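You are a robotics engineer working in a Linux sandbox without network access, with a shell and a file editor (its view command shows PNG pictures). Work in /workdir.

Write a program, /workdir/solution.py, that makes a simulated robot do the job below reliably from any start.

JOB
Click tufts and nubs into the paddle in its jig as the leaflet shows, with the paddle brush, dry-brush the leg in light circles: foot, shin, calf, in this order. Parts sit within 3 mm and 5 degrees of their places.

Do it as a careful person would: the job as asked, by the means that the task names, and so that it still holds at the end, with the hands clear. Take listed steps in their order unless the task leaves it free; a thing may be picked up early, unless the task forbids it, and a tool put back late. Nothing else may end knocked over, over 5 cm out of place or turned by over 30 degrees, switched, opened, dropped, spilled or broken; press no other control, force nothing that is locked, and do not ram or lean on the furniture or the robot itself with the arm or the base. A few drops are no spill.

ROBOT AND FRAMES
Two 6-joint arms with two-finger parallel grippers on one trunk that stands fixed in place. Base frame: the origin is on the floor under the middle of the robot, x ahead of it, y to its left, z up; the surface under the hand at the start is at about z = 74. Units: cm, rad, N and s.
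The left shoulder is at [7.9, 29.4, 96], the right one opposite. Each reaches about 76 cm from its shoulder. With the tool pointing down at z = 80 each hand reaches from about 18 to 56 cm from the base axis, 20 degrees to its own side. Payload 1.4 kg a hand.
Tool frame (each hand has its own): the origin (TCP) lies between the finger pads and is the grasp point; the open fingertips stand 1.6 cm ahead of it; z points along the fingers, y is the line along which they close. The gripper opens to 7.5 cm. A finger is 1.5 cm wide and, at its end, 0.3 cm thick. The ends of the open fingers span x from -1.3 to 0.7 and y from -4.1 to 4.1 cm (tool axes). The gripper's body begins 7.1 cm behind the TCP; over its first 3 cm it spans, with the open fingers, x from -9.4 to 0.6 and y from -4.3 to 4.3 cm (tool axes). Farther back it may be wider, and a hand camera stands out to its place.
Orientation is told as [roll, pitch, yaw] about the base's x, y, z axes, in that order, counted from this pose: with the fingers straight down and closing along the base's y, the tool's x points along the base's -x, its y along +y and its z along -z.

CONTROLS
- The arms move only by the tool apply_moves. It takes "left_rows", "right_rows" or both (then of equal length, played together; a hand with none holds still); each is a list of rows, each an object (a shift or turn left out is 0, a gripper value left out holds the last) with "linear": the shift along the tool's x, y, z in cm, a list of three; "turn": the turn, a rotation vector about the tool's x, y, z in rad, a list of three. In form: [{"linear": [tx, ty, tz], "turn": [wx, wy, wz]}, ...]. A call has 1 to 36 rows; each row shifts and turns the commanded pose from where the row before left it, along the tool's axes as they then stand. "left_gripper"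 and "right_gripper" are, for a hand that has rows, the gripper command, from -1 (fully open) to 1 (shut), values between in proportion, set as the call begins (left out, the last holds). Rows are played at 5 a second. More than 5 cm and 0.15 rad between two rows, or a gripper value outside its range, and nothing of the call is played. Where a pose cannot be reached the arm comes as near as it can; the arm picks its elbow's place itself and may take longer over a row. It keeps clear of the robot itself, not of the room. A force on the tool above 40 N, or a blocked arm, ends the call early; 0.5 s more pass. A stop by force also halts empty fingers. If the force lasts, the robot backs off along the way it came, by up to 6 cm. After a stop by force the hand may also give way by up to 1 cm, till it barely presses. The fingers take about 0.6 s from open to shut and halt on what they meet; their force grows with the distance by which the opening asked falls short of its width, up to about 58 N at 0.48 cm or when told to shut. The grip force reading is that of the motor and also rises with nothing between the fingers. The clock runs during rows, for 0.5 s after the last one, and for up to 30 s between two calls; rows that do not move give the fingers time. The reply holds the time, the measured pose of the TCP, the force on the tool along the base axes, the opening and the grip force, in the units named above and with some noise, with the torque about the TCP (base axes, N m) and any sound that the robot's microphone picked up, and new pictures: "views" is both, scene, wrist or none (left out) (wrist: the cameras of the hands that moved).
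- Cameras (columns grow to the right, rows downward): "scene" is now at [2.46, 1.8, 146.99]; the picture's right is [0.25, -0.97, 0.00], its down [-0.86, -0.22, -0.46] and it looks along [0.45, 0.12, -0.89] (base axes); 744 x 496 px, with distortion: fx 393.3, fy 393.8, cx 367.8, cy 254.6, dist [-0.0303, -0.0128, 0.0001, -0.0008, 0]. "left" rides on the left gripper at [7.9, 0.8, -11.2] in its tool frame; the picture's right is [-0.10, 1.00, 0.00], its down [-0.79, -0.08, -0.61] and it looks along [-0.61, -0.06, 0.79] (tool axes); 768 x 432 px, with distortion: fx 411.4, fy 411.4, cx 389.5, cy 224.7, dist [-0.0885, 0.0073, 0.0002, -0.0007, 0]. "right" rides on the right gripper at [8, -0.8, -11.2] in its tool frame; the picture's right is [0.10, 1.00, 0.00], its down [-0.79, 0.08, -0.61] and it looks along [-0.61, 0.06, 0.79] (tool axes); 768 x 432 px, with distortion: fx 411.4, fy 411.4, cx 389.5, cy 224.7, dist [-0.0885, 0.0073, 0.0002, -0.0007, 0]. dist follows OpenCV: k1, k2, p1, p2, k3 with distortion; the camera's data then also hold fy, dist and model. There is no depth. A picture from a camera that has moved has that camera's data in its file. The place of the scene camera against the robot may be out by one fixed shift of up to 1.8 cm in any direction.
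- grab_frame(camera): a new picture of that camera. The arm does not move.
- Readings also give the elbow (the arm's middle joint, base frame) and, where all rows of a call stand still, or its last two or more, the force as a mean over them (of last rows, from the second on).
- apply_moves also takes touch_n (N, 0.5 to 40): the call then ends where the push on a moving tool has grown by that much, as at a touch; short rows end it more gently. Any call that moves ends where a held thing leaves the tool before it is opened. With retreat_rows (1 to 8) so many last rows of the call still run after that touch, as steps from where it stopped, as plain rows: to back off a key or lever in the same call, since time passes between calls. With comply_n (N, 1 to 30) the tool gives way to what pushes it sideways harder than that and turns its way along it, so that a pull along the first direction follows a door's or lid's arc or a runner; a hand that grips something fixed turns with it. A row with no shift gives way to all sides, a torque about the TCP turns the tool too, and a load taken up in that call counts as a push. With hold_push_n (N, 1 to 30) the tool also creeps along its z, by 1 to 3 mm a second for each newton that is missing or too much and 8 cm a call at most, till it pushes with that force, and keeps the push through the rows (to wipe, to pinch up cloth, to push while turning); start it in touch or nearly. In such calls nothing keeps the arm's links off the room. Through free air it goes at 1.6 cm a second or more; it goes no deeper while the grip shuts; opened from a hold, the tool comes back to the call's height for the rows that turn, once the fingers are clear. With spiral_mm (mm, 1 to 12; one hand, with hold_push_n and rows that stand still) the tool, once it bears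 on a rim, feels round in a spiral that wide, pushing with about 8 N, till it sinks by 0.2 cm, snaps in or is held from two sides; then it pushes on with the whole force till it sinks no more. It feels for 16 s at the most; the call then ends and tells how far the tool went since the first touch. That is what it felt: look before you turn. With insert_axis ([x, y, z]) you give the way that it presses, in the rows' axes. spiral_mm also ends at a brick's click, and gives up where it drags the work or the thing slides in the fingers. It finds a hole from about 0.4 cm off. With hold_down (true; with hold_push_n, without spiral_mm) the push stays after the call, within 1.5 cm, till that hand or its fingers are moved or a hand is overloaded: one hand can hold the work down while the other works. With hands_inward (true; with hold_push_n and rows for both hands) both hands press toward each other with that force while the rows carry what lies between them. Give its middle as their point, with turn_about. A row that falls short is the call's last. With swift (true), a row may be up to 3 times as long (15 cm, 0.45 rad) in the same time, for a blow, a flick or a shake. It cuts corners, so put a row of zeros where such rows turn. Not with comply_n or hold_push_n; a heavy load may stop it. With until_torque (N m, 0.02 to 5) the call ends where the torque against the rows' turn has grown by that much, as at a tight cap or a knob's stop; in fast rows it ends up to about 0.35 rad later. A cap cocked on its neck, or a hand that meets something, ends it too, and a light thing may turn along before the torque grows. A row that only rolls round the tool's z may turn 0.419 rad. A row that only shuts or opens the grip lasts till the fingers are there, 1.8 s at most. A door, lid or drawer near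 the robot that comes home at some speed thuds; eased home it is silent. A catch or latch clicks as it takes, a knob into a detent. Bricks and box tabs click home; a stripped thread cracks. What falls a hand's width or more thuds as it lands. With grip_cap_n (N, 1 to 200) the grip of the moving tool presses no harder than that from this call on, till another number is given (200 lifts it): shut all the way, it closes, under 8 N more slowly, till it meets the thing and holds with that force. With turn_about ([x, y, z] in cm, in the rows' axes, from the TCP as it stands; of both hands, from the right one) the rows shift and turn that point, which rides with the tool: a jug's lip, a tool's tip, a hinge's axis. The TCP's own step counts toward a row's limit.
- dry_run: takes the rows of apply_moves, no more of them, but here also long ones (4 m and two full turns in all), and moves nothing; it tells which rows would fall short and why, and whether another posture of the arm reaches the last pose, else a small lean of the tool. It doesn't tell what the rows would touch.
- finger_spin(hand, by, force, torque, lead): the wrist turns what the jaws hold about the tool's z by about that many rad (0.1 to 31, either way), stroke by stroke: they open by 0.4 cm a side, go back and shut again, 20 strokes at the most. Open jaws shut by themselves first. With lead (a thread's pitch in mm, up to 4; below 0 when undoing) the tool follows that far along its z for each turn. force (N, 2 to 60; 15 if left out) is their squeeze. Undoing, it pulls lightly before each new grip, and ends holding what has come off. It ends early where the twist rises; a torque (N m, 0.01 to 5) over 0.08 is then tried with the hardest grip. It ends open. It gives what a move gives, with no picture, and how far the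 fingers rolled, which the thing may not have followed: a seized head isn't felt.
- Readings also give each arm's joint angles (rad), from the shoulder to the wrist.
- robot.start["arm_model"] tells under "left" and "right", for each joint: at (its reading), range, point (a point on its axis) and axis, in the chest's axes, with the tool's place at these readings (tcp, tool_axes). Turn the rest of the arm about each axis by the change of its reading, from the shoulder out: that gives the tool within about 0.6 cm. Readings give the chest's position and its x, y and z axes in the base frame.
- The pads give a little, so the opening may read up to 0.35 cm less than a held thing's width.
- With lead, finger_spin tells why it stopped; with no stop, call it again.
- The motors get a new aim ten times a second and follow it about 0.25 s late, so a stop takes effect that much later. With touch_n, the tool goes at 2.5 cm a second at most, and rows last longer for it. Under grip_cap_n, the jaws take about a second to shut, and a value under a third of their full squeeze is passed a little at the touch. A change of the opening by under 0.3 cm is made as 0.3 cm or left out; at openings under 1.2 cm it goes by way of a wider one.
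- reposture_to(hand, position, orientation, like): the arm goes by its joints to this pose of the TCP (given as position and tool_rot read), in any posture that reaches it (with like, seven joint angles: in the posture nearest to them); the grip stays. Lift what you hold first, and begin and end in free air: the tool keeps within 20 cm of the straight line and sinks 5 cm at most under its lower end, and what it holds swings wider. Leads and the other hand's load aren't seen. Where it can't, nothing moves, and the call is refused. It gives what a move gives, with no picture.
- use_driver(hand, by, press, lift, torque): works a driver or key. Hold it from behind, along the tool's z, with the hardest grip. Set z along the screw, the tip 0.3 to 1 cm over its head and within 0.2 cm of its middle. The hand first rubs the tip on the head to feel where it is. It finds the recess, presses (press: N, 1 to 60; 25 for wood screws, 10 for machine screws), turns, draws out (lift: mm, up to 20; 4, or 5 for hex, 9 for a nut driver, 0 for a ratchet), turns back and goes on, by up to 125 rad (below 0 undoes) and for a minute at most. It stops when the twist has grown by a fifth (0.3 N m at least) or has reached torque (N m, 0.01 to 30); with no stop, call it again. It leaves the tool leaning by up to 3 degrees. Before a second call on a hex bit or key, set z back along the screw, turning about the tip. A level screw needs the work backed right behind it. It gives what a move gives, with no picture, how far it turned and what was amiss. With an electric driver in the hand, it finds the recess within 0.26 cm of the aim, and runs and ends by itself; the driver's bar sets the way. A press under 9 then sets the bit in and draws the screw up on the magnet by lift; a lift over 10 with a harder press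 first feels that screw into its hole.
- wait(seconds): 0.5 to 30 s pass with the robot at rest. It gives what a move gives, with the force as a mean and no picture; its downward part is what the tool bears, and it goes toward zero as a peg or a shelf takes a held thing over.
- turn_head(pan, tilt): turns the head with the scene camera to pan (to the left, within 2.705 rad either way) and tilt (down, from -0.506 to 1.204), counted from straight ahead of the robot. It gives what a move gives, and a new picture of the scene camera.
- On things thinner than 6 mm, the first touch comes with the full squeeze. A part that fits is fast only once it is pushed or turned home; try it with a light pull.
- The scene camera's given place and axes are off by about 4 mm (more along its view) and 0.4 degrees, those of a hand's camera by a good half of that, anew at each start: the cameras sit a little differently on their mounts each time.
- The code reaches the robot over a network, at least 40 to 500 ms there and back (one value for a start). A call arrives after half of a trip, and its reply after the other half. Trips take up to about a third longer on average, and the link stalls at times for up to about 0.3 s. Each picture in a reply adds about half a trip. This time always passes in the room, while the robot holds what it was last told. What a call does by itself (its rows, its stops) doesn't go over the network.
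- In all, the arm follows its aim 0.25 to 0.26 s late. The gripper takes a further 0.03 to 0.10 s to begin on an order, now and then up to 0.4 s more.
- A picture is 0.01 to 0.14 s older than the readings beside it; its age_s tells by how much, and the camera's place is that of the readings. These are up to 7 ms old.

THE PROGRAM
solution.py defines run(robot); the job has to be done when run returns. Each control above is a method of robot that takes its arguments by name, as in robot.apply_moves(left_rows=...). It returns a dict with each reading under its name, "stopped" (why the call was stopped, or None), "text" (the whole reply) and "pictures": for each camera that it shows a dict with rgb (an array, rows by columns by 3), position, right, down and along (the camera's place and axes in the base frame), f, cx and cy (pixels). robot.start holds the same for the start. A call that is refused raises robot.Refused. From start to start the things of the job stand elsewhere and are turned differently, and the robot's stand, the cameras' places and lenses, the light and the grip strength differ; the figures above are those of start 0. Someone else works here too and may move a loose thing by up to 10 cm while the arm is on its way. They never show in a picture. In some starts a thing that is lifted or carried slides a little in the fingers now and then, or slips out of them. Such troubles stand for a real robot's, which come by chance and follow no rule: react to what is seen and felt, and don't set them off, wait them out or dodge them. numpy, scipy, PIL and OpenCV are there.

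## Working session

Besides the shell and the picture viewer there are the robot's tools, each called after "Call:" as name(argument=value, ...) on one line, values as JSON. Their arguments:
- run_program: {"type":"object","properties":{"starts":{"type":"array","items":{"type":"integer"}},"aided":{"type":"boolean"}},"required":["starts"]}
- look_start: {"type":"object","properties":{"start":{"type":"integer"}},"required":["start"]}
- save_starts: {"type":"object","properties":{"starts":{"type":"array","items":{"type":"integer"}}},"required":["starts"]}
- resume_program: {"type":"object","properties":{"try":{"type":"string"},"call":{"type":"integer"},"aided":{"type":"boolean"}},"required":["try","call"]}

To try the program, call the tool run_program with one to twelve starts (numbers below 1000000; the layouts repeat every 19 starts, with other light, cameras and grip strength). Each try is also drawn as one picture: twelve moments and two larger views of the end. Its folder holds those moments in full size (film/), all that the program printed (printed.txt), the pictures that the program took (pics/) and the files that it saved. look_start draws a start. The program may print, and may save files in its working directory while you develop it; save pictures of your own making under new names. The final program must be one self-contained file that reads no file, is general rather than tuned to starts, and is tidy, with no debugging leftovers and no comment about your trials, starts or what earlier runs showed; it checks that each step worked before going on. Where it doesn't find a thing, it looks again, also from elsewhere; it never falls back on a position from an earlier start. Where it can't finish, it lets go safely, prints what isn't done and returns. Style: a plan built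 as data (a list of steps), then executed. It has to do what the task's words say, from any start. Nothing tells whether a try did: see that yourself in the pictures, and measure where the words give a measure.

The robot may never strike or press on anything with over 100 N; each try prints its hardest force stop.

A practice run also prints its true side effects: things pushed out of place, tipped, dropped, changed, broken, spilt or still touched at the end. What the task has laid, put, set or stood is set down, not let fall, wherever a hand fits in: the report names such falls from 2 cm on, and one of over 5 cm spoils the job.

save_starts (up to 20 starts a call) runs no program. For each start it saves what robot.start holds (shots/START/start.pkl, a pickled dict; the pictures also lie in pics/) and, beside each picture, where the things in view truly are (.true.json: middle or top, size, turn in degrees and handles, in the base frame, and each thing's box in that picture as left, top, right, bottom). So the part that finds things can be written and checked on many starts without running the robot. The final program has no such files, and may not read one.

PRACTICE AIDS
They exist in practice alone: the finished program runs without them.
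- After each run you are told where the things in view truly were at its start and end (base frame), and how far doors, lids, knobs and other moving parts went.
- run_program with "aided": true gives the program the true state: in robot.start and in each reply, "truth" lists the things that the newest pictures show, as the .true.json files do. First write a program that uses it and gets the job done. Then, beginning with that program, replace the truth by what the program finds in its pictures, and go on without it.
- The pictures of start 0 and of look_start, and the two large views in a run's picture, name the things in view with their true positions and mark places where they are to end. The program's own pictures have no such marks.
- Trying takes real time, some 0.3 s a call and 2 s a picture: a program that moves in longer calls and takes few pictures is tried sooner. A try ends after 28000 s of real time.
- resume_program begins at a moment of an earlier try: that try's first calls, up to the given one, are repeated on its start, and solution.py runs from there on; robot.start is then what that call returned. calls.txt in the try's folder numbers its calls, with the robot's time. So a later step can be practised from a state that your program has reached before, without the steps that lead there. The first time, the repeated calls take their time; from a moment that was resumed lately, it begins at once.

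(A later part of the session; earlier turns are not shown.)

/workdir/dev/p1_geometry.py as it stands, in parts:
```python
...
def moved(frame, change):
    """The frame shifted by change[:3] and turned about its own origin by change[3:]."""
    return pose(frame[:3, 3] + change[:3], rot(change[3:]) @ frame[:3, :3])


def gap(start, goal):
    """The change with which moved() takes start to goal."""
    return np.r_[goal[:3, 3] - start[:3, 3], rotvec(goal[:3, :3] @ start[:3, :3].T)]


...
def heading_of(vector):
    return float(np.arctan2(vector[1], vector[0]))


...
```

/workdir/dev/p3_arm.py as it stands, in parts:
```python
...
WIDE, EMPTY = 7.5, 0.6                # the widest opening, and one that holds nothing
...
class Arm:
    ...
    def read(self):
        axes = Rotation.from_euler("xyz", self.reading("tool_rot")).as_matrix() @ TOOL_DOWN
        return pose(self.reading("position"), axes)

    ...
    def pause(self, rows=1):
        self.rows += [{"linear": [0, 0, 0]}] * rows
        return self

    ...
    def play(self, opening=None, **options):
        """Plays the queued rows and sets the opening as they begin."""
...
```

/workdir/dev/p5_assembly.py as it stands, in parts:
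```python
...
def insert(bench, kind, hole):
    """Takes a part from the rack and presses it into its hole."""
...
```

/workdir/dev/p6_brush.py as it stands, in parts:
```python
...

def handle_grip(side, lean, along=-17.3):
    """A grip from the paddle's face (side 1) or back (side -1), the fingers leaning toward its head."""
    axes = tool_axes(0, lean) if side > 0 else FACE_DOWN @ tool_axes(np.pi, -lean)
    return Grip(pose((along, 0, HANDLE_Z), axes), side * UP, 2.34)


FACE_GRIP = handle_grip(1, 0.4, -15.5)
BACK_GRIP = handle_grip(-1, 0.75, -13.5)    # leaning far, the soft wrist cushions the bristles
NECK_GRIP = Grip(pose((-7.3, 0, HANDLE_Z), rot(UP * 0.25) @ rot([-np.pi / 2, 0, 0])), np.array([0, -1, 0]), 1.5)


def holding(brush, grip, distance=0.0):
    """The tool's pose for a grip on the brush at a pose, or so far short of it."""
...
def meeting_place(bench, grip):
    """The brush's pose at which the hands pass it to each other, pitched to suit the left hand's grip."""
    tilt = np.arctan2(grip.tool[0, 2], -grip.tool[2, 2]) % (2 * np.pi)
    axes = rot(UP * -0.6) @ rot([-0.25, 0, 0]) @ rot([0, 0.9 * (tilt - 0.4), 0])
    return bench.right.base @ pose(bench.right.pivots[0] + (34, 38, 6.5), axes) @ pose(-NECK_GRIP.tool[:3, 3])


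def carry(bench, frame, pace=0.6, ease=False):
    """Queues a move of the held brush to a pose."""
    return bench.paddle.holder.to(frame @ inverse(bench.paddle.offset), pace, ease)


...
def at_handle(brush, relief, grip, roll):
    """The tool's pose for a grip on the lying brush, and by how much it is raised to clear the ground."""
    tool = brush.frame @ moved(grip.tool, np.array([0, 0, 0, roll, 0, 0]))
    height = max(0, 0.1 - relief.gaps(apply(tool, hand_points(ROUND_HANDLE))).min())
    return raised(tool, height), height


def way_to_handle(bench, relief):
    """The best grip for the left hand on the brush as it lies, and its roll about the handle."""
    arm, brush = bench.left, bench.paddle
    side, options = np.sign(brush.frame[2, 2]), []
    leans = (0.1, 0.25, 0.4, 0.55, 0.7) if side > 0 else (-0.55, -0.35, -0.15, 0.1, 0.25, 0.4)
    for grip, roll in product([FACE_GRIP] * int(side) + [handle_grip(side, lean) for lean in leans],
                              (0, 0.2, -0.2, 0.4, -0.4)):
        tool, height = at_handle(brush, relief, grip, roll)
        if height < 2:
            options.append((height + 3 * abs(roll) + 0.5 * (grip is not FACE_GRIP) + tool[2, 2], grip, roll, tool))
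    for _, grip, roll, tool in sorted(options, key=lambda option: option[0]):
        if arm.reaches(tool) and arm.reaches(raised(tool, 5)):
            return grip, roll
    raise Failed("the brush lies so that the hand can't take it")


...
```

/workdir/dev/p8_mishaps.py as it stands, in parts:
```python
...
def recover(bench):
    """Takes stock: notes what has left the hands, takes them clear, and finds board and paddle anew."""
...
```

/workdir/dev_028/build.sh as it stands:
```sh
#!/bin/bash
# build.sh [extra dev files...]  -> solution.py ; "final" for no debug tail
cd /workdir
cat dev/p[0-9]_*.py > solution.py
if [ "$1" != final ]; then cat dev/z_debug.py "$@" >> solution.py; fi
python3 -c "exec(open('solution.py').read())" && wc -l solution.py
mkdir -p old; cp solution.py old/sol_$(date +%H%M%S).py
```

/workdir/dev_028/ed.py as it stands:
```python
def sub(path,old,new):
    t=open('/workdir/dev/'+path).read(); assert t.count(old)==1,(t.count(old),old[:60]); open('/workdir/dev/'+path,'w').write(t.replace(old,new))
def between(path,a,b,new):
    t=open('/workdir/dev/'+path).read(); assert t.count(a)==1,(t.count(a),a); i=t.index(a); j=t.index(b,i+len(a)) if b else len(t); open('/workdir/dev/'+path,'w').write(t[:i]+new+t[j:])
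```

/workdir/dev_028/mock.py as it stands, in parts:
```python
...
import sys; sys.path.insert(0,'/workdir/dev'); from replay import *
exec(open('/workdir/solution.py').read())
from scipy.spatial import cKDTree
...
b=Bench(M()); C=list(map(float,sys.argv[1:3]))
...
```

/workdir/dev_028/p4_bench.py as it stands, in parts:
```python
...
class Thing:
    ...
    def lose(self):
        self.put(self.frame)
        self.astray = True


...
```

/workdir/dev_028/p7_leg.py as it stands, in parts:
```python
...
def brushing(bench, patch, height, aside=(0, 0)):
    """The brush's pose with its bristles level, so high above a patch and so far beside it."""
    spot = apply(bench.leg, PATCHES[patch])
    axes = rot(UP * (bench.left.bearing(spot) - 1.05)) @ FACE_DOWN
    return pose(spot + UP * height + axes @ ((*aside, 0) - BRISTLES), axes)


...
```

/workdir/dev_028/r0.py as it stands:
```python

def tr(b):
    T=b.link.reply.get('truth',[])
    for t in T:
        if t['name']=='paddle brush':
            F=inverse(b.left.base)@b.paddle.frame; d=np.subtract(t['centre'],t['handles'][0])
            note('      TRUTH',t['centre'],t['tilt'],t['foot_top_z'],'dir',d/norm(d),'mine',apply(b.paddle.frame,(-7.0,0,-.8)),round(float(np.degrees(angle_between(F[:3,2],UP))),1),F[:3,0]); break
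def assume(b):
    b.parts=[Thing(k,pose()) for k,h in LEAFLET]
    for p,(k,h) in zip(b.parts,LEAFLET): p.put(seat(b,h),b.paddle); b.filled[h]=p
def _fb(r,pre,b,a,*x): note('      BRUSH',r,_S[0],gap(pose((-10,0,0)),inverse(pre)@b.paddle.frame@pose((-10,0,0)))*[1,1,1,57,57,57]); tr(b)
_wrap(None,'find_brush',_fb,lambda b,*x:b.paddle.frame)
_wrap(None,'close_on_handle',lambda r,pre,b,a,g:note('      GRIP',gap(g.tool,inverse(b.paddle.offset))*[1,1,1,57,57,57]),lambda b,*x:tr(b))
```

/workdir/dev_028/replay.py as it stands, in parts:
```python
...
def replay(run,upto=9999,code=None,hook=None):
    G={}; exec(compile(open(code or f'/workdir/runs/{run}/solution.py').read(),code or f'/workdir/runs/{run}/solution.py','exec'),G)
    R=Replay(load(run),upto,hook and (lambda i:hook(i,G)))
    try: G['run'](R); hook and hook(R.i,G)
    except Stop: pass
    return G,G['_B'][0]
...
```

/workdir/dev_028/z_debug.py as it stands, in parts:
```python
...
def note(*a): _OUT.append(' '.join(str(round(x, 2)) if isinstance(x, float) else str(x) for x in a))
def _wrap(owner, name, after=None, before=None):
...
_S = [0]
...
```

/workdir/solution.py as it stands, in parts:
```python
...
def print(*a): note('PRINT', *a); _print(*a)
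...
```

```bash
cd /workdir; python3 - <<'E'
import sys; sys.path.insert(0,'dev')
from ed import *
sub('p6_brush.py','def handle_grip(side, lean, along=-17.3):','def handle_grip(side, lean, along):')
sub('p6_brush.py','''np.array([0, -1, 0]), 1.5)
''','''np.array([0, -1, 0]), 1.5)
PICK_UP_GRIPS = ([FACE_GRIP] + [handle_grip(1, lean, -17.3) for lean in (0.25, 0.4, 0.6)]
                 + [handle_grip(-1, lean, along) for lean in np.arange(-0.6, 0.5, 0.2) for along in (-17.3, -15.5)])
''')
between('p6_brush.py','''    arm, brush = bench.left, bench.paddle
    side, options''','''    for _, grip, roll, tool in sorted''','''    arm, brush, options = bench.left, bench.paddle, []
    for grip, roll in product(PICK_UP_GRIPS, (0, 0.2, -0.2, 0.4, -0.4)):
        tool, height = at_handle(brush, relief, grip, roll)
        if height < 2 and tool[2, 2] < -0.5:
            cost = height + 3 * abs(roll) + 0.7 * (grip is not FACE_GRIP) - 0.3 * grip.tool[0, 2]
            options.append((cost, grip, roll, tool))
''')
E
cat > dev/e17.py <<'E'

_wrap(None,'way_to_handle',lambda r,*a:note('      WAY',r[0] is FACE_GRIP,r[0].tool[0,3],float(np.arcsin(r[0].tool[0,2])),r[1]))
_wrap(None,'brush_in',lambda r,*a:note('      HEAD',r[:3,3],heading_of(r[:3,0]),r[2,2]))
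_K=[]
def drop(b):
    if not _K: _K.append(int(abs(b.link.robot.start['left_position'][0])*100+abs(b.link.robot.start['right_position'][1])*100))
    _K[0]+=1; k=_K[0]%5; arm=b.left; note('DROP',k)
    if k==1: carry(b,brushing(b,'shin',7,(10,6))).play()
    if k==2: carry(b,meeting_place(b,BACK_GRIP)).play()
    if k==3: carry(b,brushing(b,'calf',3)).play()
    if k==4:
        F=b.paddle.frame; carry(b,moved(F,gap(F,meeting_place(b,BACK_GRIP))*.5)).play()
    b.paddle.lose()
    with suppress(Failed): arm.pause(4).play(WIDE)
    recover(b)
_H=("hold",hold_brush,(BACK_GRIP,))
PLAN=PLAN[:20]+[("drop",drop,()),_H]*4+PLAN[-3:]
ATTEMPTS=2
E
python3 - <<'E'
import re
t=open('/workdir/dev/e8.py').read()
t=t.replace("def _fb(r,pre,b,a,*x): note(","def _fb(r,pre,b,a,*x):\n    if sys._getframe(2).f_code.co_name=='find_stray_brush': _OUT.append(_OUT.pop()+' %.2f'%_S[0]); return\n    note(")
t+="_wrap(None,'find_stray_brush',lambda r,pre,b:tr(b))\n"
open('/workdir/dev/e8.py','w').write(t)
E
cat dev/e8.py | tail -8; cat dev/r0.py | tail -5; dev/build.sh dev/r0.py dev/e8.py dev/e17.py
for c in "46.4 15.3" "56.4 5.3" "56.4 20.3" "46.4 20.3" "51.4 25.3" "51.4 10.3"; do python3 dev/mock.py $c "look_around=lambda *a:1; take_brush(b); print(b.grip is FACE_GRIP); hold_brush(b,BACK_GRIP); _print(b.grip is BACK_GRIP, PLAN[19][0])" | grep -v rows; done
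python3 dev/mock.py 46.4 15.3 "exec(open('dev/an41.py').read())" -7,12,3,-1 -7,25,0.5,1 | cut -c1-130 | awk '$11<1.5 || NF<3'; python3 dev/smoke.py 028_start117:30
```

```text
def _fl(r,pre,b,p): note('      FLAKY',p,float(r)*100,[round(float(_speckle(b,q))*100,1) for q in PATCHES]); tr(b)
_speckle=speckle
_wrap(None,'speckle',_fl)
_wrap(None,'touch_skin',lambda r,pre,b,s,sag:(note('      TOUCH pitch',np.degrees(gap(pre,b.paddle.offset)[4]),'total',gap(BACK_GRIP.tool,inverse(b.paddle.offset))*[1,1,1,57,57,57],'sag',np.round(sag*1000)),tr(b)),lambda b,*x:b.paddle.offset)
_wrap(None,'find_stray_brush',lambda r,pre,b:tr(b))
    b.parts=[Thing(k,pose()) for k,h in LEAFLET]
    for p,(k,h) in zip(b.parts,LEAFLET): p.put(seat(b,h),b.paddle); b.filled[h]=p
def _fb(r,pre,b,a,*x): note('      BRUSH',r,_S[0],gap(pose((-10,0,0)),inverse(pre)@b.paddle.frame@pose((-10,0,0)))*[1,1,1,57,57,57]); tr(b)
_wrap(None,'find_brush',_fb,lambda b,*x:b.paddle.frame)
_wrap(None,'close_on_handle',lambda r,pre,b,a,g:note('      GRIP',gap(g.tool,inverse(b.paddle.offset))*[1,1,1,57,57,57]),lambda b,*x:tr(b))
1927 solution.py
True
True turn the bristles down
True
True turn the bristles down
True
True turn the bristles down
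True
True turn the bristles down
True
True turn the bristles down
True
True turn the bristles down
-7,12,3,-1
  right rows 6 low 94.6 xmax -4.0 margin 0.59 hands 0.2 brush-other 1.5 [0.77 0.27 2.30 -0.78 1.63 1.39]
  right rows 2 low 95.5 xmax -4.1 margin 0.67 hands 1.0 brush-other 0.1 [0.77 0.27 2.30 -0.78 1.63 1.39]
  left rows 1 low 97.5 xmax 7.3 margin 0.97 hands 0.5 brush-other 1.1 [0.47 0.34 1.50 0.57 1.30 0.07]
  left rows 13 low 98.7 xmax 7.5 margin 0.38 hands 0.4 brush-other 1.1 [0.31 -0.33 1.99 1.15 1.23 -0.19]
  left rows 9 low 99.0 xmax 0.4 margin 0.42 hands 1.2 brush-other 1.9 [0.39 0.08 1.54 0.95 1.25 -0.04]
  left rows 4 low 99.0 xmax 3.5 margin 0.59 hands 0.7 brush-other 1.1 [0.42 0.22 1.41 0.93 1.26 -0.01]
  left rows 2 low 99.0 xmax 2.9 margin 0.60 hands 1.4 brush-other 0.0 [0.42 0.22 1.41 0.93 1.26 -0.01]
-7,25,0.5,1
  left rows 9 low 99.0 xmax 0.4 margin 0.42 hands 1.2 brush-other 1.9 [0.39 0.08 1.54 0.95 1.25 -0.04]
  left rows 4 low 99.0 xmax 3.5 margin 0.59 hands 0.7 brush-other 1.1 [0.42 0.22 1.41 0.93 1.26 -0.01]
  left rows 2 low 99.0 xmax 2.9 margin 0.60 hands 1.4 brush-other 0.0 [0.42 0.22 1.41 0.93 1.26 -0.01]
028_start117 4 ['== check the left hand against the board', '== click a nub part into the middle far hole', 'PICK left nub [-14.30 -22.50 75.90] [0.00 0.28 1.40]', 'INSERT 78.2 [1.76 0.15 80.41] [0.00 0.27]', '== click a nub part into the middle hole', 'PICK left nub [0.70 -11.50 75.90] [0.00 0.28 1.40]', 'INSERT 78.2 [-0.77 0.03 80.17] [0.26 0.27]']
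```

```bash
cd /workdir; python3 - <<'E'
import sys; sys.path.insert(0,'dev')
from ed import *
sub('p6_brush.py','''                 + [handle_grip(-1, lean, along) for lean in np.arange(-0.6, 0.5, 0.2) for along in (-17.3, -15.5)])''','''                 + [handle_grip(-1, lean, along + 3 * lean) for lean in np.arange(-0.6, 0.5, 0.2) for along in (-17, -15.3)])''')
t=open('/workdir/dev/r0.py').read()
t=t.replace("def _fb(r,pre,b,a,*x): note(","def _fb(r,pre,b,a,*x):\n    if sys._getframe(2).f_code.co_name=='find_stray_brush': _OUT.append(_OUT.pop()+' %.2f'%_S[0]); return\n    note(").replace("'      BRUSH',r,","'      BRUSH',bool(r),")
open('/workdir/dev/r0.py','w').write(t)
E
dev/build.sh dev/r0.py dev/e8.py dev/e17.py
python3 dev/mock.py 46.4 15.3 "exec(open('dev/an41.py').read()); _print([l for l in _OUT if 'WAY' in l])" -7,12,3,-1 -7,12,2.5,-1| cut -c1-130 | awk '$11<1.0 || NF<3'
cat > /tmp/t.py <<'E'
import sys; sys.path.insert(0,'/workdir/dev'); from replay import *
G,b=replay('028_start113',193)
N={}; exec(open('/workdir/solution.py').read(),N)
for o,c in [(b,'Bench'),(b.link,'Link'),(b.left,'Arm'),(b.right,'Arm')]: o.__class__=N[c]
b.link.robot.upto=195; t=time.time()
N['find_stray_brush'](b); print(time.time()-t,N['_OUT'])
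E
python3 /tmp/t.py
```

```text
1929 solution.py
-7,12,3,-1
  right rows 6 low 94.6 xmax -4.0 margin 0.59 hands 0.6 brush-other 1.5 [0.77 0.27 2.30 -0.78 1.63 1.39]
  left rows 13 low 98.8 xmax 8.8 margin 0.38 hands 0.6 brush-other 1.1 [0.31 -0.33 1.99 1.15 1.23 -0.19]
  left rows 4 low 99.0 xmax 3.5 margin 0.59 hands 0.7 brush-other 1.1 [0.42 0.22 1.41 0.93 1.26 -0.01]
-7,12,2.5,-1
  right rows 6 low 94.6 xmax -4.0 margin 0.59 hands 0.6 brush-other 1.5 [0.77 0.27 2.30 -0.78 1.63 1.39]
  left rows 13 low 98.8 xmax 8.8 margin 0.38 hands 0.6 brush-other 1.1 [0.31 -0.33 1.99 1.15 1.23 -0.19]
  left rows 4 low 99.0 xmax 3.5 margin 0.59 hands 0.7 brush-other 1.1 [0.42 0.22 1.41 0.93 1.26 -0.01]
['      WAY False -17.1 -0.6 -0.4', '      WAY False -17.1 -0.6 0']
Mishap while trying to turn the bristles down: stopped in row 6 (right hand): the held thing left the tool.
1.3630027770996094 ['FIND_STRAY_BRUSH', '  #0 p1 t470.8 turn_head ', '      HEAD [4.50 -7.50 78.20] -1.05 1.0', '  #1 p2 t477.4  L11 open 7.49 F[-1.2, 0.5, 0.5] ', '      fix [-0.09 -0.32 0.12] [0.14 -0.74 0.35] tip [-11.74 7.53 89.56] sup 0.78 0.91 0.91 0.91 0.90 0.90 0.91 0.35 0.33', '      TRUTH [46.8, 14.2, 78.5] 6 [76.4, 80.6] dir [0.50 -0.86 -0.07] mine [0.33 -0.99 78.55] 5.5 [0.49 -0.87 -0.06]']
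```

Call:
run_program(starts=[40,48,39,54,27,41,43,45,53,74], aided=true)

```text
start 40: the program ran to its end; ended at 622 s after 244 calls; force stops 0; side effects: none; picture: runs/031_start40/film.png
truly, at the start (base frame, cm): massage nub middle [42.0, -17.2, 77.2], turned -90.0 degrees; massage nub middle [49.5, -22.7, 77.2], turned -90.0 degrees; massage nub middle [57.0, -6.2, 77.2], turned -90.0 degrees; pale bristle tuft middle [42.0, -6.2, 77.5], turned -90.0 degrees; dark bristle tuft middle [49.5, -11.7, 77.5], turned -90.0 degrees; pale bristle tuft middle [57.0, -22.7, 77.5], turned -90.0 degrees; dark bristle tuft middle [42.0, -22.7, 77.5], turned -90.0 degrees; pale bristle tuft middle [49.5, -17.2, 77.5], turned -90.0 degrees; dark bristle tuft middle [57.0, -17.2, 77.5], turned -90.0 degrees; pale bristle tuft middle [57.0, -11.7, 77.5], turned -90.0 degrees; dark bristle tuft middle [42.0, -11.7, 77.5], turned -90.0 degrees; pale bristle tuft middle [49.5, -6.2, 77.5], turned -90.0 degrees; paddle brush middle [49.3, 5.3, 77.4], turned -90.0 degrees; practice leg middle [49.5, 34.3, 77.3], turned -90.0 degrees; purple face cloth middle [40.3, -46.5, 76.8], its own corners [[42.5, -35.3, 74.3], [46.1, -47.0, 74.5], [36.8, -57.9, 74.3], [46.6, -44.8, 78.6]], 21% lying open; brush work board middle [49.5, 13.8, 75.7], turned -90.0 degrees
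truly, at the end (base frame, cm): massage nub middle [45.0, -5.6, 78.8], turned -144.0 degrees; massage nub middle [44.3, -1.3, 78.8], turned -160.0 degrees; massage nub middle [44.6, -3.5, 78.8], turned -161.0 degrees; pale bristle tuft middle [45.4, -8.3, 79.1], turned -149.0 degrees; dark bristle tuft middle [47.0, -6.7, 79.1], turned -161.0 degrees; pale bristle tuft middle [45.8, 0.1, 79.1], turned -159.0 degrees; dark bristle tuft middle [43.4, -7.2, 79.1], turned -139.0 degrees; pale bristle tuft middle [42.3, -5.1, 79.1], turned -167.0 degrees; dark bristle tuft middle [42.0, -2.8, 79.1], turned -149.0 degrees; pale bristle tuft middle [42.4, -0.4, 79.1], turned -166.0 degrees; dark bristle tuft middle [46.9, -2.0, 79.1], turned -160.0 degrees; pale bristle tuft middle [47.3, -4.3, 79.1], turned -137.0 degrees; paddle brush middle [43.5, 3.5, 77.4], turned -171.0 degrees; practice leg middle [49.5, 34.3, 77.3], turned -90.0 degrees; purple face cloth middle [40.3, -46.5, 76.8], its own corners [[42.5, -35.3, 74.3], [46.1, -47.0, 74.5], [36.8, -57.9, 74.3], [46.6, -44.8, 78.6]], 21% lying open; rose soap pack middle [37.5, -69.5, 75.4], turned -87.0 degrees
Mishap while trying to hold: the right hand's camera doesn't find the brush.
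Mishap while trying to hold: the right hand's camera doesn't find the brush.
Not done: hold; drop; hold; drop; hold; drop; hold; turn the bristles up; put the brush back; take the hands away.

start 48: the program ran to its end; ended at 713 s after 241 calls; force stops 0; side effects: none; picture: runs/031_start48/film.png
truly, at the start (base frame, cm): massage nub middle [42.0, -17.2, 77.2], turned -90.0 degrees; massage nub middle [49.5, -22.7, 77.2], turned -90.0 degrees; massage nub middle [57.0, -6.2, 77.2], turned -90.0 degrees; pale bristle tuft middle [42.0, -6.2, 77.5], turned -90.0 degrees; dark bristle tuft middle [49.5, -11.7, 77.5], turned -90.0 degrees; pale bristle tuft middle [57.0, -22.7, 77.5], turned -90.0 degrees; dark bristle tuft middle [42.0, -22.7, 77.5], turned -90.0 degrees; pale bristle tuft middle [49.5, -17.2, 77.5], turned -90.0 degrees; dark bristle tuft middle [57.0, -17.2, 77.5], turned -90.0 degrees; pale bristle tuft middle [57.0, -11.7, 77.5], turned -90.0 degrees; dark bristle tuft middle [42.0, -11.7, 77.5], turned -90.0 degrees; pale bristle tuft middle [49.5, -6.2, 77.5], turned -90.0 degrees; paddle brush middle [49.3, 5.3, 77.4], turned -90.0 degrees; practice leg middle [49.5, 34.3, 77.3], turned -90.0 degrees; purple face cloth middle [40.2, -46.6, 76.8], its own corners [[42.5, -35.3, 74.3], [46.1, -47.0, 74.5], [36.8, -58.0, 74.3], [46.6, -44.8, 78.6]], 21% lying open; brush work board middle [49.5, 13.8, 75.7], turned -90.0 degrees
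truly, at the end (base frame, cm): massage nub middle [45.0, 14.1, 79.8], turned 111.0 degrees; massage nub middle [49.3, 13.5, 79.4], turned 94.0 degrees; massage nub middle [47.2, 13.8, 79.6], turned 99.0 degrees; pale bristle tuft middle [42.3, 14.3, 80.3], turned 107.0 degrees; dark bristle tuft middle [43.4, 12.7, 79.0], turned 90.0 degrees; pale bristle tuft middle [50.2, 11.8, 78.5], turned 111.0 degrees; dark bristle tuft middle [44.0, 15.5, 81.3], turned 159.0 degrees; pale bristle tuft middle [46.3, 15.7, 81.5], turned 83.0 degrees; dark bristle tuft middle [48.7, 15.4, 81.2], turned 105.0 degrees; pale bristle tuft middle [50.7, 14.5, 80.5], turned 84.0 degrees; dark bristle tuft middle [47.8, 11.5, 78.2], turned 95.0 degrees; pale bristle tuft middle [45.5, 11.8, 78.4], turned 112.0 degrees; paddle brush middle [54.1, 13.7, 77.8], turned 78.0 degrees; practice leg middle [49.5, 34.3, 77.3], turned -90.0 degrees; purple face cloth middle [40.2, -46.6, 76.8], its own corners [[42.5, -35.3, 74.3], [46.1, -47.0, 74.5], [36.8, -58.0, 74.3], [46.6, -44.8, 78.6]], 21% lying open; rose soap pack middle [37.5, -69.5, 75.4], turned -87.0 degrees
Mishap while trying to hold: the brush lies so that the hand can't take it.
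Mishap while trying to hold: the brush lies so that the hand can't take it.
Not done: hold; drop; hold; drop; hold; drop; hold; turn the bristles up; put the brush back; take the hands away.

start 39: the program ran to its end; ended at 630 s after 263 calls; force stops 0; side effects: none; picture: runs/031_start39/film.png
truly, at the start (base frame, cm): massage nub middle [42.0, -2.2, 77.2], turned -90.0 degrees; massage nub middle [49.5, -7.7, 77.2], turned -90.0 degrees; massage nub middle [57.0, 8.8, 77.2], turned -90.0 degrees; pale bristle tuft middle [42.0, 8.8, 77.5], turned -90.0 degrees; dark bristle tuft middle [49.5, 3.3, 77.5], turned -90.0 degrees; pale bristle tuft middle [57.0, -7.7, 77.5], turned -90.0 degrees; dark bristle tuft middle [42.0, -7.7, 77.5], turned -90.0 degrees; pale bristle tuft middle [49.5, -2.2, 77.5], turned -90.0 degrees; dark bristle tuft middle [57.0, -2.2, 77.5], turned -90.0 degrees; pale bristle tuft middle [57.0, 3.3, 77.5], turned -90.0 degrees; dark bristle tuft middle [42.0, 3.3, 77.5], turned -90.0 degrees; pale bristle tuft middle [49.5, 8.8, 77.5], turned -90.0 degrees; paddle brush middle [49.3, 20.3, 77.4], turned -90.0 degrees; practice leg middle [49.5, 49.3, 77.3], turned -90.0 degrees; purple face cloth middle [40.3, -31.5, 76.8], its own corners [[42.5, -20.3, 74.3], [46.1, -32.0, 74.5], [36.8, -42.9, 74.3], [46.6, -29.8, 78.6]], 21% lying open; rose soap pack middle [37.5, -54.5, 75.4], turned -87.0 degrees
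truly, at the end (base frame, cm): dark bristle tuft middle [35.3, 56.5, 78.5], turned 9.0 degrees; pale bristle tuft middle [34.2, 58.1, 77.3], turned 45.0 degrees; pale bristle tuft middle [40.9, 56.0, 81.7], turned 44.0 degrees; dark bristle tuft middle [39.0, 55.0, 81.0], turned 57.0 degrees; pale bristle tuft middle [37.0, 55.4, 79.8], turned 42.0 degrees; paddle brush middle [31.6, 61.7, 76.7], turned 58.0 degrees; practice leg middle [49.5, 49.3, 77.3], turned -90.0 degrees; rose soap pack middle [37.5, -54.5, 75.4], turned -87.0 degrees; purple face cloth middle [40.3, -31.5, 76.8], its own corners [[42.5, -20.3, 74.3], [46.1, -32.0, 74.5], [36.8, -42.9, 74.3], [46.6, -29.8, 78.6]], 21% lying open; hair oil box middle [46.5, -55.5, 75.7], turned -94.0 degrees; foot cream pot middle [37.0, -65.8, 75.9], turned -80.0 degrees; clay mask tin middle [46.5, -66.5, 75.4], turned -105.0 degrees; brush work board middle [49.5, 28.8, 75.7], turned -90.0 degrees; shipping label middle [59.0, -58.5, 81.5], turned -90.0 degrees; label feeder middle [61.6, -58.5, 77.7], turned -90.0 degrees; blue sleep shorts middle [65.7, -34.4, 77.2], its own corners (two of the hem, then the upper outer ends) [[70.5, -38.4, 74.1], [68.6, -27.4, 74.1], [70.8, -25.7, 76.6], [74.9, -38.7, 74.5]], the middle of its top edge [66.5, -25.9, 78.5], 19% lying open
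Mishap while trying to hold: the head camera doesn't find what it looks for.
Mishap while trying to hold: the head camera doesn't find what it looks for.
Not done: hold; drop; hold; drop; hold; drop; hold; turn the bristles up; put the brush back; take the hands away.

start 54: the program ran to its end; ended at 555 s after 223 calls; force stops 2, the hardest at 40 N; side effects: bb paddle on the floor; bb nub0 on the floor; bb nub1 on the floor; bb nub2 on the floor; bb pale0 on the floor; bb dark0 on the floor; picture: runs/031_start54/film.png
truly, at the start (base frame, cm): massage nub middle [42.0, -2.2, 77.2], turned -90.0 degrees; massage nub middle [49.5, -7.7, 77.2], turned -90.0 degrees; massage nub middle [57.0, 8.8, 77.2], turned -90.0 degrees; pale bristle tuft middle [42.0, 8.8, 77.5], turned -90.0 degrees; dark bristle tuft middle [49.5, 3.3, 77.5], turned -90.0 degrees; pale bristle tuft middle [57.0, -7.7, 77.5], turned -90.0 degrees; dark bristle tuft middle [42.0, -7.7, 77.5], turned -90.0 degrees; pale bristle tuft middle [49.5, -2.2, 77.5], turned -90.0 degrees; dark bristle tuft middle [57.0, -2.2, 77.5], turned -90.0 degrees; pale bristle tuft middle [57.0, 3.3, 77.5], turned -90.0 degrees; dark bristle tuft middle [42.0, 3.3, 77.5], turned -90.0 degrees; pale bristle tuft middle [49.5, 8.8, 77.5], turned -90.0 degrees; paddle brush middle [49.3, 20.3, 77.4], turned -90.0 degrees; practice leg middle [49.5, 49.3, 77.3], turned -90.0 degrees; purple face cloth middle [40.2, -31.6, 76.8], its own corners [[42.5, -20.3, 74.3], [46.1, -32.0, 74.5], [36.8, -43.0, 74.3], [46.6, -29.8, 78.6]], 21% lying open; brush work board middle [49.5, 28.8, 75.7], turned -90.0 degrees
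truly, at the end (base frame, cm): massage nub middle [17.8, 23.7, 2.0], turned -130.0 degrees; massage nub middle [20.0, 23.6, 2.0], turned -128.0 degrees; massage nub middle [15.6, 23.8, 2.0], turned -104.0 degrees; pale bristle tuft middle [21.1, 21.8, 1.6], turned -135.0 degrees; dark bristle tuft middle [19.0, 26.1, 1.6], turned -144.0 degrees; pale bristle tuft middle [16.6, 26.3, 1.6], turned -133.0 degrees; dark bristle tuft middle [14.3, 25.7, 1.7], turned -116.0 degrees; pale bristle tuft middle [16.4, 21.2, 1.6], turned -137.0 degrees; dark bristle tuft middle [14.2, 22.0, 1.7], turned -161.0 degrees; pale bristle tuft middle [12.9, 23.9, 1.7], turned -110.0 degrees; dark bristle tuft middle [18.8, 21.1, 1.6], turned -109.0 degrees; pale bristle tuft middle [21.2, 25.3, 1.6], turned -106.0 degrees; paddle brush middle [24.8, 23.4, 3.4], turned -92.0 degrees; practice leg middle [49.5, 49.3, 77.3], turned -90.0 degrees; rose soap pack middle [37.5, -54.5, 75.4], turned -87.0 degrees; purple face cloth middle [40.2, -31.6, 76.8], its own corners [[42.5, -20.3, 74.3], [46.1, -32.0, 74.5], [36.8, -43.0, 74.3], [46.6, -29.8, 78.6]], 21% lying open
Mishap while trying to hold: stopped in row 1 (left hand): the force on the tool passed its limit at 40 N (the readings are from after the stop).
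Mishap while trying to hold: stopped in row 1 (left hand): the force on the tool passed its limit at 40 N (the readings are from after the stop).
Not done: hold; drop; hold; drop; hold; drop; hold; turn the bristles up; put the brush back; take the hands away.

start 27: the program ran to its end; ended at 639 s after 241 calls; force stops 0; side effects: none; picture: runs/031_start27/film.png
truly, at the start (base frame, cm): massage nub middle [37.0, 2.8, 77.2], turned -90.0 degrees; massage nub middle [44.5, -2.7, 77.2], turned -90.0 degrees; massage nub middle [52.0, 13.8, 77.2], turned -90.0 degrees; pale bristle tuft middle [37.0, 13.8, 77.5], turned -90.0 degrees; dark bristle tuft middle [44.5, 8.3, 77.5], turned -90.0 degrees; pale bristle tuft middle [52.0, -2.7, 77.5], turned -90.0 degrees; dark bristle tuft middle [37.0, -2.7, 77.5], turned -90.0 degrees; pale bristle tuft middle [44.5, 2.8, 77.5], turned -90.0 degrees; dark bristle tuft middle [52.0, 2.8, 77.5], turned -90.0 degrees; pale bristle tuft middle [52.0, 8.3, 77.5], turned -90.0 degrees; dark bristle tuft middle [37.0, 8.3, 77.5], turned -90.0 degrees; pale bristle tuft middle [44.5, 13.8, 77.5], turned -90.0 degrees; paddle brush middle [44.3, 25.3, 77.4], turned -90.0 degrees; practice leg middle [44.5, 54.3, 77.3], turned -90.0 degrees; rose soap pack middle [32.5, -49.5, 75.4], turned -87.0 degrees; purple face cloth middle [35.3, -26.5, 76.8], its own corners [[37.5, -15.3, 74.3], [41.1, -27.0, 74.5], [31.8, -38.0, 74.3], [41.6, -24.8, 78.6]], 21% lying open
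truly, at the end (base frame, cm): pale bristle tuft middle [39.6, 6.0, 78.3], turned -136.0 degrees; dark bristle tuft middle [40.2, 3.8, 78.3], turned 169.0 degrees; paddle brush middle [50.6, 1.5, 80.0], turned -112.0 degrees; practice leg middle [44.5, 54.3, 77.3], turned -90.0 degrees; rose soap pack middle [32.5, -49.5, 75.4], turned -87.0 degrees; foot cream pot middle [32.0, -60.8, 75.9], turned -80.0 degrees; hair oil box middle [41.5, -50.5, 75.7], turned -94.0 degrees; purple face cloth middle [35.3, -26.5, 76.8], its own corners [[37.5, -15.3, 74.3], [41.1, -27.0, 74.5], [31.8, -38.0, 74.3], [41.6, -24.8, 78.6]], 21% lying open; clay mask tin middle [41.5, -61.5, 75.4], turned -105.0 degrees; shipping label middle [54.0, -53.5, 81.5], turned -90.0 degrees; brush work board middle [44.5, 33.8, 75.7], turned -90.0 degrees; label feeder middle [56.6, -53.5, 77.7], turned -90.0 degrees; brown carton left bottom flap middle [34.3, -77.5, 74.8], turned to 0.0 degrees (shut 90.0, open 0.0); brown carton left wall middle [42.5, -77.5, 74.8], turned to 2.0 degrees (shut 90.0, open 0.0); brown carton front bottom flap middle [33.9, -80.5, 74.2], turned to 0.0 degrees (shut 90.0, open 0.0); blue sleep shorts middle [60.7, -29.4, 77.2], its own corners (two of the hem, then the upper outer ends) [[65.5, -33.4, 74.1], [63.6, -22.4, 74.1], [65.8, -20.7, 76.6], [69.8, -33.7, 74.5]], the middle of its top edge [61.5, -20.9, 78.5], 19% lying open
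truly, parts that move: brown carton left bottom flap turns from 90 (shut) to 0 (open) degrees: 0 at the start, 0 to 0 on the way, 0 at the end; brown carton left wall turns from 90 (shut) to 0 (open) degrees: 2 at the start, 2 to 2 on the way, 2 at the end; brown carton front bottom flap turns from 90 (shut) to 0 (open) degrees: 0 at the start, 0 to 0 on the way, 0 at the end
Mishap while trying to hold: the right hand's camera doesn't find the brush.
Mishap while trying to hold: the right hand's camera doesn't find the brush.
Not done: hold; drop; hold; drop; hold; turn the bristles up; put the brush back; take the hands away.

start 41: the program ran to its end; ended at 539 s after 211 calls; force stops 0; side effects: none; picture: runs/031_start41/film.png
truly, at the start (base frame, cm): massage nub middle [32.0, -7.2, 77.2], turned -90.0 degrees; massage nub middle [39.5, -12.7, 77.2], turned -90.0 degrees; massage nub middle [47.0, 3.8, 77.2], turned -90.0 degrees; pale bristle tuft middle [32.0, 3.8, 77.5], turned -90.0 degrees; dark bristle tuft middle [39.5, -1.7, 77.5], turned -90.0 degrees; pale bristle tuft middle [47.0, -12.7, 77.5], turned -90.0 degrees; dark bristle tuft middle [32.0, -12.7, 77.5], turned -90.0 degrees; pale bristle tuft middle [39.5, -7.2, 77.5], turned -90.0 degrees; dark bristle tuft middle [47.0, -7.2, 77.5], turned -90.0 degrees; pale bristle tuft middle [47.0, -1.7, 77.5], turned -90.0 degrees; dark bristle tuft middle [32.0, -1.7, 77.5], turned -90.0 degrees; pale bristle tuft middle [39.5, 3.8, 77.5], turned -90.0 degrees; paddle brush middle [39.3, 15.3, 77.4], turned -90.0 degrees; practice leg middle [39.5, 44.3, 77.3], turned -90.0 degrees; purple face cloth middle [30.3, -36.5, 76.8], its own corners [[32.5, -25.3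, 74.3], [36.1, -37.0, 74.5], [26.8, -48.0, 74.3], [36.6, -34.8, 78.6]], 21% lying open; brush work board middle [39.5, 23.8, 75.7], turned -90.0 degrees
truly, at the end (base frame, cm): pale bristle tuft middle [36.9, 3.0, 81.8], turned -124.0 degrees; dark bristle tuft middle [43.3, 4.2, 82.5], turned -105.0 degrees; pale bristle tuft middle [45.1, 4.8, 81.2], turned -153.0 degrees; dark bristle tuft middle [38.8, 3.1, 83.1], turned 5.0 degrees; pale bristle tuft middle [41.1, 3.6, 83.2], turned -150.0 degrees; paddle brush middle [47.7, 7.6, 78.9], turned -20.0 degrees; practice leg middle [39.5, 44.3, 77.3], turned -90.0 degrees; purple face cloth middle [30.3, -36.5, 76.8], its own corners [[32.5, -25.3, 74.3], [36.1, -37.0, 74.5], [26.8, -48.0, 74.3], [36.6, -34.8, 78.6]], 21% lying open; rose soap pack middle [27.5, -59.5, 75.4], turned -87.0 degrees; hair oil box middle [36.5, -60.5, 75.7], turned -94.0 degrees; shipping label middle [49.0, -63.5, 81.5], turned -90.0 degrees; foot cream pot middle [27.0, -70.8, 75.9], turned -80.0 degrees; clay mask tin middle [36.5, -71.5, 75.4], turned -105.0 degrees; brush work board middle [39.5, 23.8, 75.7], turned -90.0 degrees; blue sleep shorts middle [55.7, -39.4, 77.2], its own corners (two of the hem, then the upper outer ends) [[60.6, -43.4, 74.1], [58.6, -32.4, 74.1], [60.9, -30.7, 76.6], [64.9, -43.7, 74.5]], the middle of its top edge [56.5, -30.9, 78.5], 19% lying open; label feeder middle [51.6, -63.5, 77.7], turned -90.0 degrees
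Mishap while trying to hold: the right hand's camera doesn't find the brush.
Mishap while trying to hold: the right hand's camera doesn't find the brush.
Not done: hold; drop; hold; drop; hold; drop; hold; turn the bristles up; put the brush back; take the hands away.

start 43: the program ran to its end; ended at 579 s after 244 calls; force stops 0; side effects: none; picture: runs/031_start43/film.png
truly, at the start (base frame, cm): massage nub middle [32.0, -2.2, 77.2], turned -90.0 degrees; massage nub middle [39.5, -7.7, 77.2], turned -90.0 degrees; massage nub middle [47.0, 8.8, 77.2], turned -90.0 degrees; pale bristle tuft middle [32.0, 8.8, 77.5], turned -90.0 degrees; dark bristle tuft middle [39.5, 3.3, 77.5], turned -90.0 degrees; pale bristle tuft middle [47.0, -7.7, 77.5], turned -90.0 degrees; dark bristle tuft middle [32.0, -7.7, 77.5], turned -90.0 degrees; pale bristle tuft middle [39.5, -2.2, 77.5], turned -90.0 degrees; dark bristle tuft middle [47.0, -2.2, 77.5], turned -90.0 degrees; pale bristle tuft middle [47.0, 3.3, 77.5], turned -90.0 degrees; dark bristle tuft middle [32.0, 3.3, 77.5], turned -90.0 degrees; pale bristle tuft middle [39.5, 8.8, 77.5], turned -90.0 degrees; paddle brush middle [39.3, 20.3, 77.4], turned -90.0 degrees; practice leg middle [39.5, 49.3, 77.3], turned -90.0 degrees; brush work board middle [39.5, 28.8, 75.7], turned -90.0 degrees; purple face cloth middle [30.2, -31.6, 76.8], its own corners [[32.5, -20.3, 74.3], [36.1, -32.0, 74.5], [26.8, -43.0, 74.3], [36.6, -29.8, 78.6]], 21% lying open
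truly, at the end (base frame, cm): pale bristle tuft middle [38.0, 3.7, 81.6], turned -114.0 degrees; dark bristle tuft middle [43.9, 6.4, 82.5], turned -70.0 degrees; pale bristle tuft middle [45.6, 7.5, 81.2], turned -136.0 degrees; dark bristle tuft middle [39.8, 4.3, 83.1], turned -151.0 degrees; pale bristle tuft middle [41.9, 5.3, 83.1], turned -130.0 degrees; paddle brush middle [47.4, 10.8, 79.0], turned -9.0 degrees; practice leg middle [39.5, 49.3, 77.3], turned -90.0 degrees; rose soap pack middle [27.5, -54.5, 75.4], turned -87.0 degrees; purple face cloth middle [30.2, -31.6, 76.8], its own corners [[32.5, -20.3, 74.3], [36.1, -32.0, 74.5], [26.8, -43.0, 74.3], [36.6, -29.8, 78.6]], 21% lying open; hair oil box middle [36.5, -55.5, 75.7], turned -94.0 degrees; foot cream pot middle [27.0, -65.8, 75.9], turned -80.0 degrees; shipping label middle [49.0, -58.5, 81.5], turned -90.0 degrees; brush work board middle [39.5, 28.8, 75.7], turned -90.0 degrees; clay mask tin middle [36.5, -66.5, 75.4], turned -105.0 degrees; label feeder middle [51.6, -58.5, 77.7], turned -90.0 degrees; blue sleep shorts middle [55.7, -34.4, 77.2], its own corners (two of the hem, then the upper outer ends) [[60.5, -38.4, 74.1], [58.5, -27.4, 74.1], [60.8, -25.7, 76.6], [64.8, -38.7, 74.5]], the middle of its top edge [56.5, -25.9, 78.5], 19% lying open
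Mishap while trying to hold: the right hand's camera doesn't find the brush.
Mishap while trying to hold: the right hand's camera doesn't find the brush.
Not done: hold; drop; hold; drop; hold; turn the bristles up; put the brush back; take the hands away.

start 45: the program ran to its end; ended at 604 s after 249 calls; force stops 0; side effects: none; picture: runs/031_start45/film.png
truly, at the start (base frame, cm): massage nub middle [37.0, -2.2, 77.2], turned -90.0 degrees; massage nub middle [44.5, -7.7, 77.2], turned -90.0 degrees; massage nub middle [52.0, 8.8, 77.2], turned -90.0 degrees; pale bristle tuft middle [37.0, 8.8, 77.5], turned -90.0 degrees; dark bristle tuft middle [44.5, 3.3, 77.5], turned -90.0 degrees; pale bristle tuft middle [52.0, -7.7, 77.5], turned -90.0 degrees; dark bristle tuft middle [37.0, -7.7, 77.5], turned -90.0 degrees; pale bristle tuft middle [44.5, -2.2, 77.5], turned -90.0 degrees; dark bristle tuft middle [52.0, -2.2, 77.5], turned -90.0 degrees; pale bristle tuft middle [52.0, 3.3, 77.5], turned -90.0 degrees; dark bristle tuft middle [37.0, 3.3, 77.5], turned -90.0 degrees; pale bristle tuft middle [44.5, 8.8, 77.5], turned -90.0 degrees; paddle brush middle [44.3, 20.3, 77.4], turned -90.0 degrees; practice leg middle [44.5, 49.3, 77.3], turned -90.0 degrees; purple face cloth middle [35.3, -31.5, 76.8], its own corners [[37.5, -20.3, 74.3], [41.1, -32.0, 74.5], [31.8, -43.0, 74.3], [41.6, -29.8, 78.6]], 21% lying open; rose soap pack middle [32.5, -54.5, 75.4], turned -87.0 degrees
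truly, at the end (base frame, cm): massage nub middle [37.1, 16.7, 78.1], turned 163.0 degrees; massage nub middle [38.9, 18.0, 78.4], turned 168.0 degrees; massage nub middle [40.6, 19.3, 78.7], turned 147.0 degrees; pale bristle tuft middle [35.0, 15.0, 78.1], turned 153.0 degrees; dark bristle tuft middle [38.2, 20.6, 78.8], turned 141.0 degrees; pale bristle tuft middle [42.5, 18.6, 79.2], turned 150.0 degrees; dark bristle tuft middle [37.2, 14.4, 78.3], turned 140.0 degrees; pale bristle tuft middle [39.4, 15.2, 78.6], turned 166.0 degrees; dark bristle tuft middle [41.2, 16.7, 78.9], turned 161.0 degrees; pale bristle tuft middle [40.4, 21.3, 79.1], turned 170.0 degrees; dark bristle tuft middle [34.9, 17.3, 78.2], turned -145.0 degrees; pale bristle tuft middle [36.3, 19.2, 78.5], turned 162.0 degrees; paddle brush middle [44.6, 22.3, 77.9], turned 127.0 degrees; practice leg middle [44.5, 49.3, 77.3], turned -90.0 degrees; rose soap pack middle [32.5, -54.5, 75.4], turned -87.0 degrees; purple face cloth middle [35.3, -31.5, 76.8], its own corners [[37.5, -20.3, 74.3], [41.1, -32.0, 74.5], [31.8, -43.0, 74.3], [41.6, -29.8, 78.6]], 21% lying open
Mishap while trying to hold: the brush lies so that the hand can't take it.
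Mishap while trying to hold: the brush lies so that the hand can't take it.
Not done: hold; drop; hold; turn the bristles up; put the brush back; take the hands away.

start 53: the program ran to its end; ended at 418 s after 170 calls; force stops 0; side effects: none; picture: runs/031_start53/film.png
truly, at the start (base frame, cm): massage nub middle [37.0, -7.2, 77.2], turned -90.0 degrees; massage nub middle [44.5, -12.7, 77.2], turned -90.0 degrees; massage nub middle [52.0, 3.8, 77.2], turned -90.0 degrees; pale bristle tuft middle [37.0, 3.8, 77.5], turned -90.0 degrees; dark bristle tuft middle [44.5, -1.7, 77.5], turned -90.0 degrees; pale bristle tuft middle [52.0, -12.7, 77.5], turned -90.0 degrees; dark bristle tuft middle [37.0, -12.7, 77.5], turned -90.0 degrees; pale bristle tuft middle [44.5, -7.2, 77.5], turned -90.0 degrees; dark bristle tuft middle [52.0, -7.2, 77.5], turned -90.0 degrees; pale bristle tuft middle [52.0, -1.7, 77.5], turned -90.0 degrees; dark bristle tuft middle [37.0, -1.7, 77.5], turned -90.0 degrees; pale bristle tuft middle [44.5, 3.8, 77.5], turned -90.0 degrees; paddle brush middle [44.3, 15.3, 77.4], turned -90.0 degrees; practice leg middle [44.5, 44.3, 77.3], turned -90.0 degrees; purple face cloth middle [35.2, -36.6, 76.8], its own corners [[37.5, -25.3, 74.3], [41.1, -37.0, 74.5], [31.8, -48.0, 74.3], [41.6, -34.8, 78.6]], 21% lying open; brush work board middle [44.5, 23.8, 75.7], turned -90.0 degrees
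truly, at the end (base frame, cm): massage nub middle [54.0, 15.3, 78.8], turned -56.0 degrees; massage nub middle [49.6, 15.3, 78.8], turned -45.0 degrees; massage nub middle [51.8, 15.3, 78.8], turned -64.0 degrees; pale bristle tuft middle [56.7, 15.3, 79.1], turned -64.0 degrees; dark bristle tuft middle [50.7, 12.8, 79.1], turned -70.0 degrees; pale bristle tuft middle [65.5, 0.8, 74.8], turned -140.0 degrees; dark bristle tuft middle [55.3, 17.1, 79.1], turned -78.0 degrees; pale bristle tuft middle [53.1, 17.8, 79.1], turned -59.0 degrees; dark bristle tuft middle [50.7, 17.8, 79.1], turned -65.0 degrees; pale bristle tuft middle [48.5, 13.6, 79.1], turned -40.0 degrees; dark bristle tuft middle [55.3, 13.4, 79.1], turned -11.0 degrees; pale bristle tuft middle [53.1, 12.7, 79.1], turned -46.0 degrees; paddle brush middle [44.8, 15.3, 77.4], turned -90.0 degrees; practice leg middle [44.5, 44.3, 77.3], turned -90.0 degrees; purple face cloth middle [35.2, -36.6, 76.8], its own corners [[37.5, -25.3, 74.3], [41.1, -37.0, 74.5], [31.8, -48.0, 74.3], [41.6, -34.8, 78.6]], 21% lying open; rose soap pack middle [32.5, -59.5, 75.4], turned -87.0 degrees
Mishap while trying to click a pale part into the fourth left hole: stopped in row 3 (left hand): the held thing left the tool.
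Mishap while trying to click a pale part into the fourth left hole: the part is not where it was.
Not done: click a pale part into the fourth left hole; see where the leg lies now; take the brush; turn the bristles down; drop; hold; drop; hold; drop; hold; drop; hold; turn the bristles up; put the brush back; take the hands away.

start 74: the program ran to its end; ended at 549 s after 223 calls; force stops 0; side effects: bb paddle on the floor; bb nub0 on the floor; bb nub1 on the floor; bb nub2 on the floor; bb pale0 on the floor; bb dark0 on the floor; picture: runs/031_start74/film.png
truly, at the start (base frame, cm): massage nub middle [37.0, -12.2, 77.2], turned -90.0 degrees; massage nub middle [44.5, -17.7, 77.2], turned -90.0 degrees; massage nub middle [52.0, -1.2, 77.2], turned -90.0 degrees; pale bristle tuft middle [37.0, -1.2, 77.5], turned -90.0 degrees; dark bristle tuft middle [44.5, -6.7, 77.5], turned -90.0 degrees; pale bristle tuft middle [52.0, -17.7, 77.5], turned -90.0 degrees; dark bristle tuft middle [37.0, -17.7, 77.5], turned -90.0 degrees; pale bristle tuft middle [44.5, -12.2, 77.5], turned -90.0 degrees; dark bristle tuft middle [52.0, -12.2, 77.5], turned -90.0 degrees; pale bristle tuft middle [52.0, -6.7, 77.5], turned -90.0 degrees; dark bristle tuft middle [37.0, -6.7, 77.5], turned -90.0 degrees; pale bristle tuft middle [44.5, -1.2, 77.5], turned -90.0 degrees; paddle brush middle [44.3, 10.3, 77.4], turned -90.0 degrees; practice leg middle [41.1, 39.1, 77.3], turned -78.0 degrees; brush work board middle [44.5, 18.8, 75.7], turned -90.0 degrees; purple face cloth middle [35.3, -41.5, 76.8], its own corners [[37.5, -30.3, 74.3], [41.1, -42.0, 74.5], [31.8, -53.0, 74.3], [41.6, -39.8, 78.6]], 21% lying open
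truly, at the end (base frame, cm): paddle brush middle [29.5, -16.6, 0.8], turned 133.0 degrees; practice leg middle [41.1, 39.1, 77.3], turned -78.0 degrees; purple face cloth middle [35.3, -41.5, 76.8], its own corners [[37.5, -30.3, 74.3], [41.1, -42.0, 74.5], [31.8, -53.0, 74.3], [41.6, -39.8, 78.6]], 21% lying open; rose soap pack middle [32.5, -64.5, 75.4], turned -87.0 degrees; hair oil box middle [41.5, -65.5, 75.7], turned -94.0 degrees; foot cream pot middle [32.0, -75.8, 75.9], turned -80.0 degrees; brush work board middle [44.5, 18.8, 75.7], turned -90.0 degrees; shipping label middle [54.0, -68.5, 81.5], turned -90.0 degrees; blue sleep shorts middle [60.7, -44.4, 77.2], its own corners (two of the hem, then the upper outer ends) [[65.6, -48.4, 74.1], [63.6, -37.4, 74.1], [65.9, -35.7, 76.6], [69.9, -48.7, 74.5]], the middle of its top edge [61.5, -35.9, 78.5], 19% lying open
Mishap while trying to hold: the right hand's camera doesn't find the brush.
Mishap while trying to hold: the right hand's camera doesn't find the brush.
Not done: hold; drop; hold; drop; hold; drop; hold; turn the bristles up; put the brush back; take the hands away.
```

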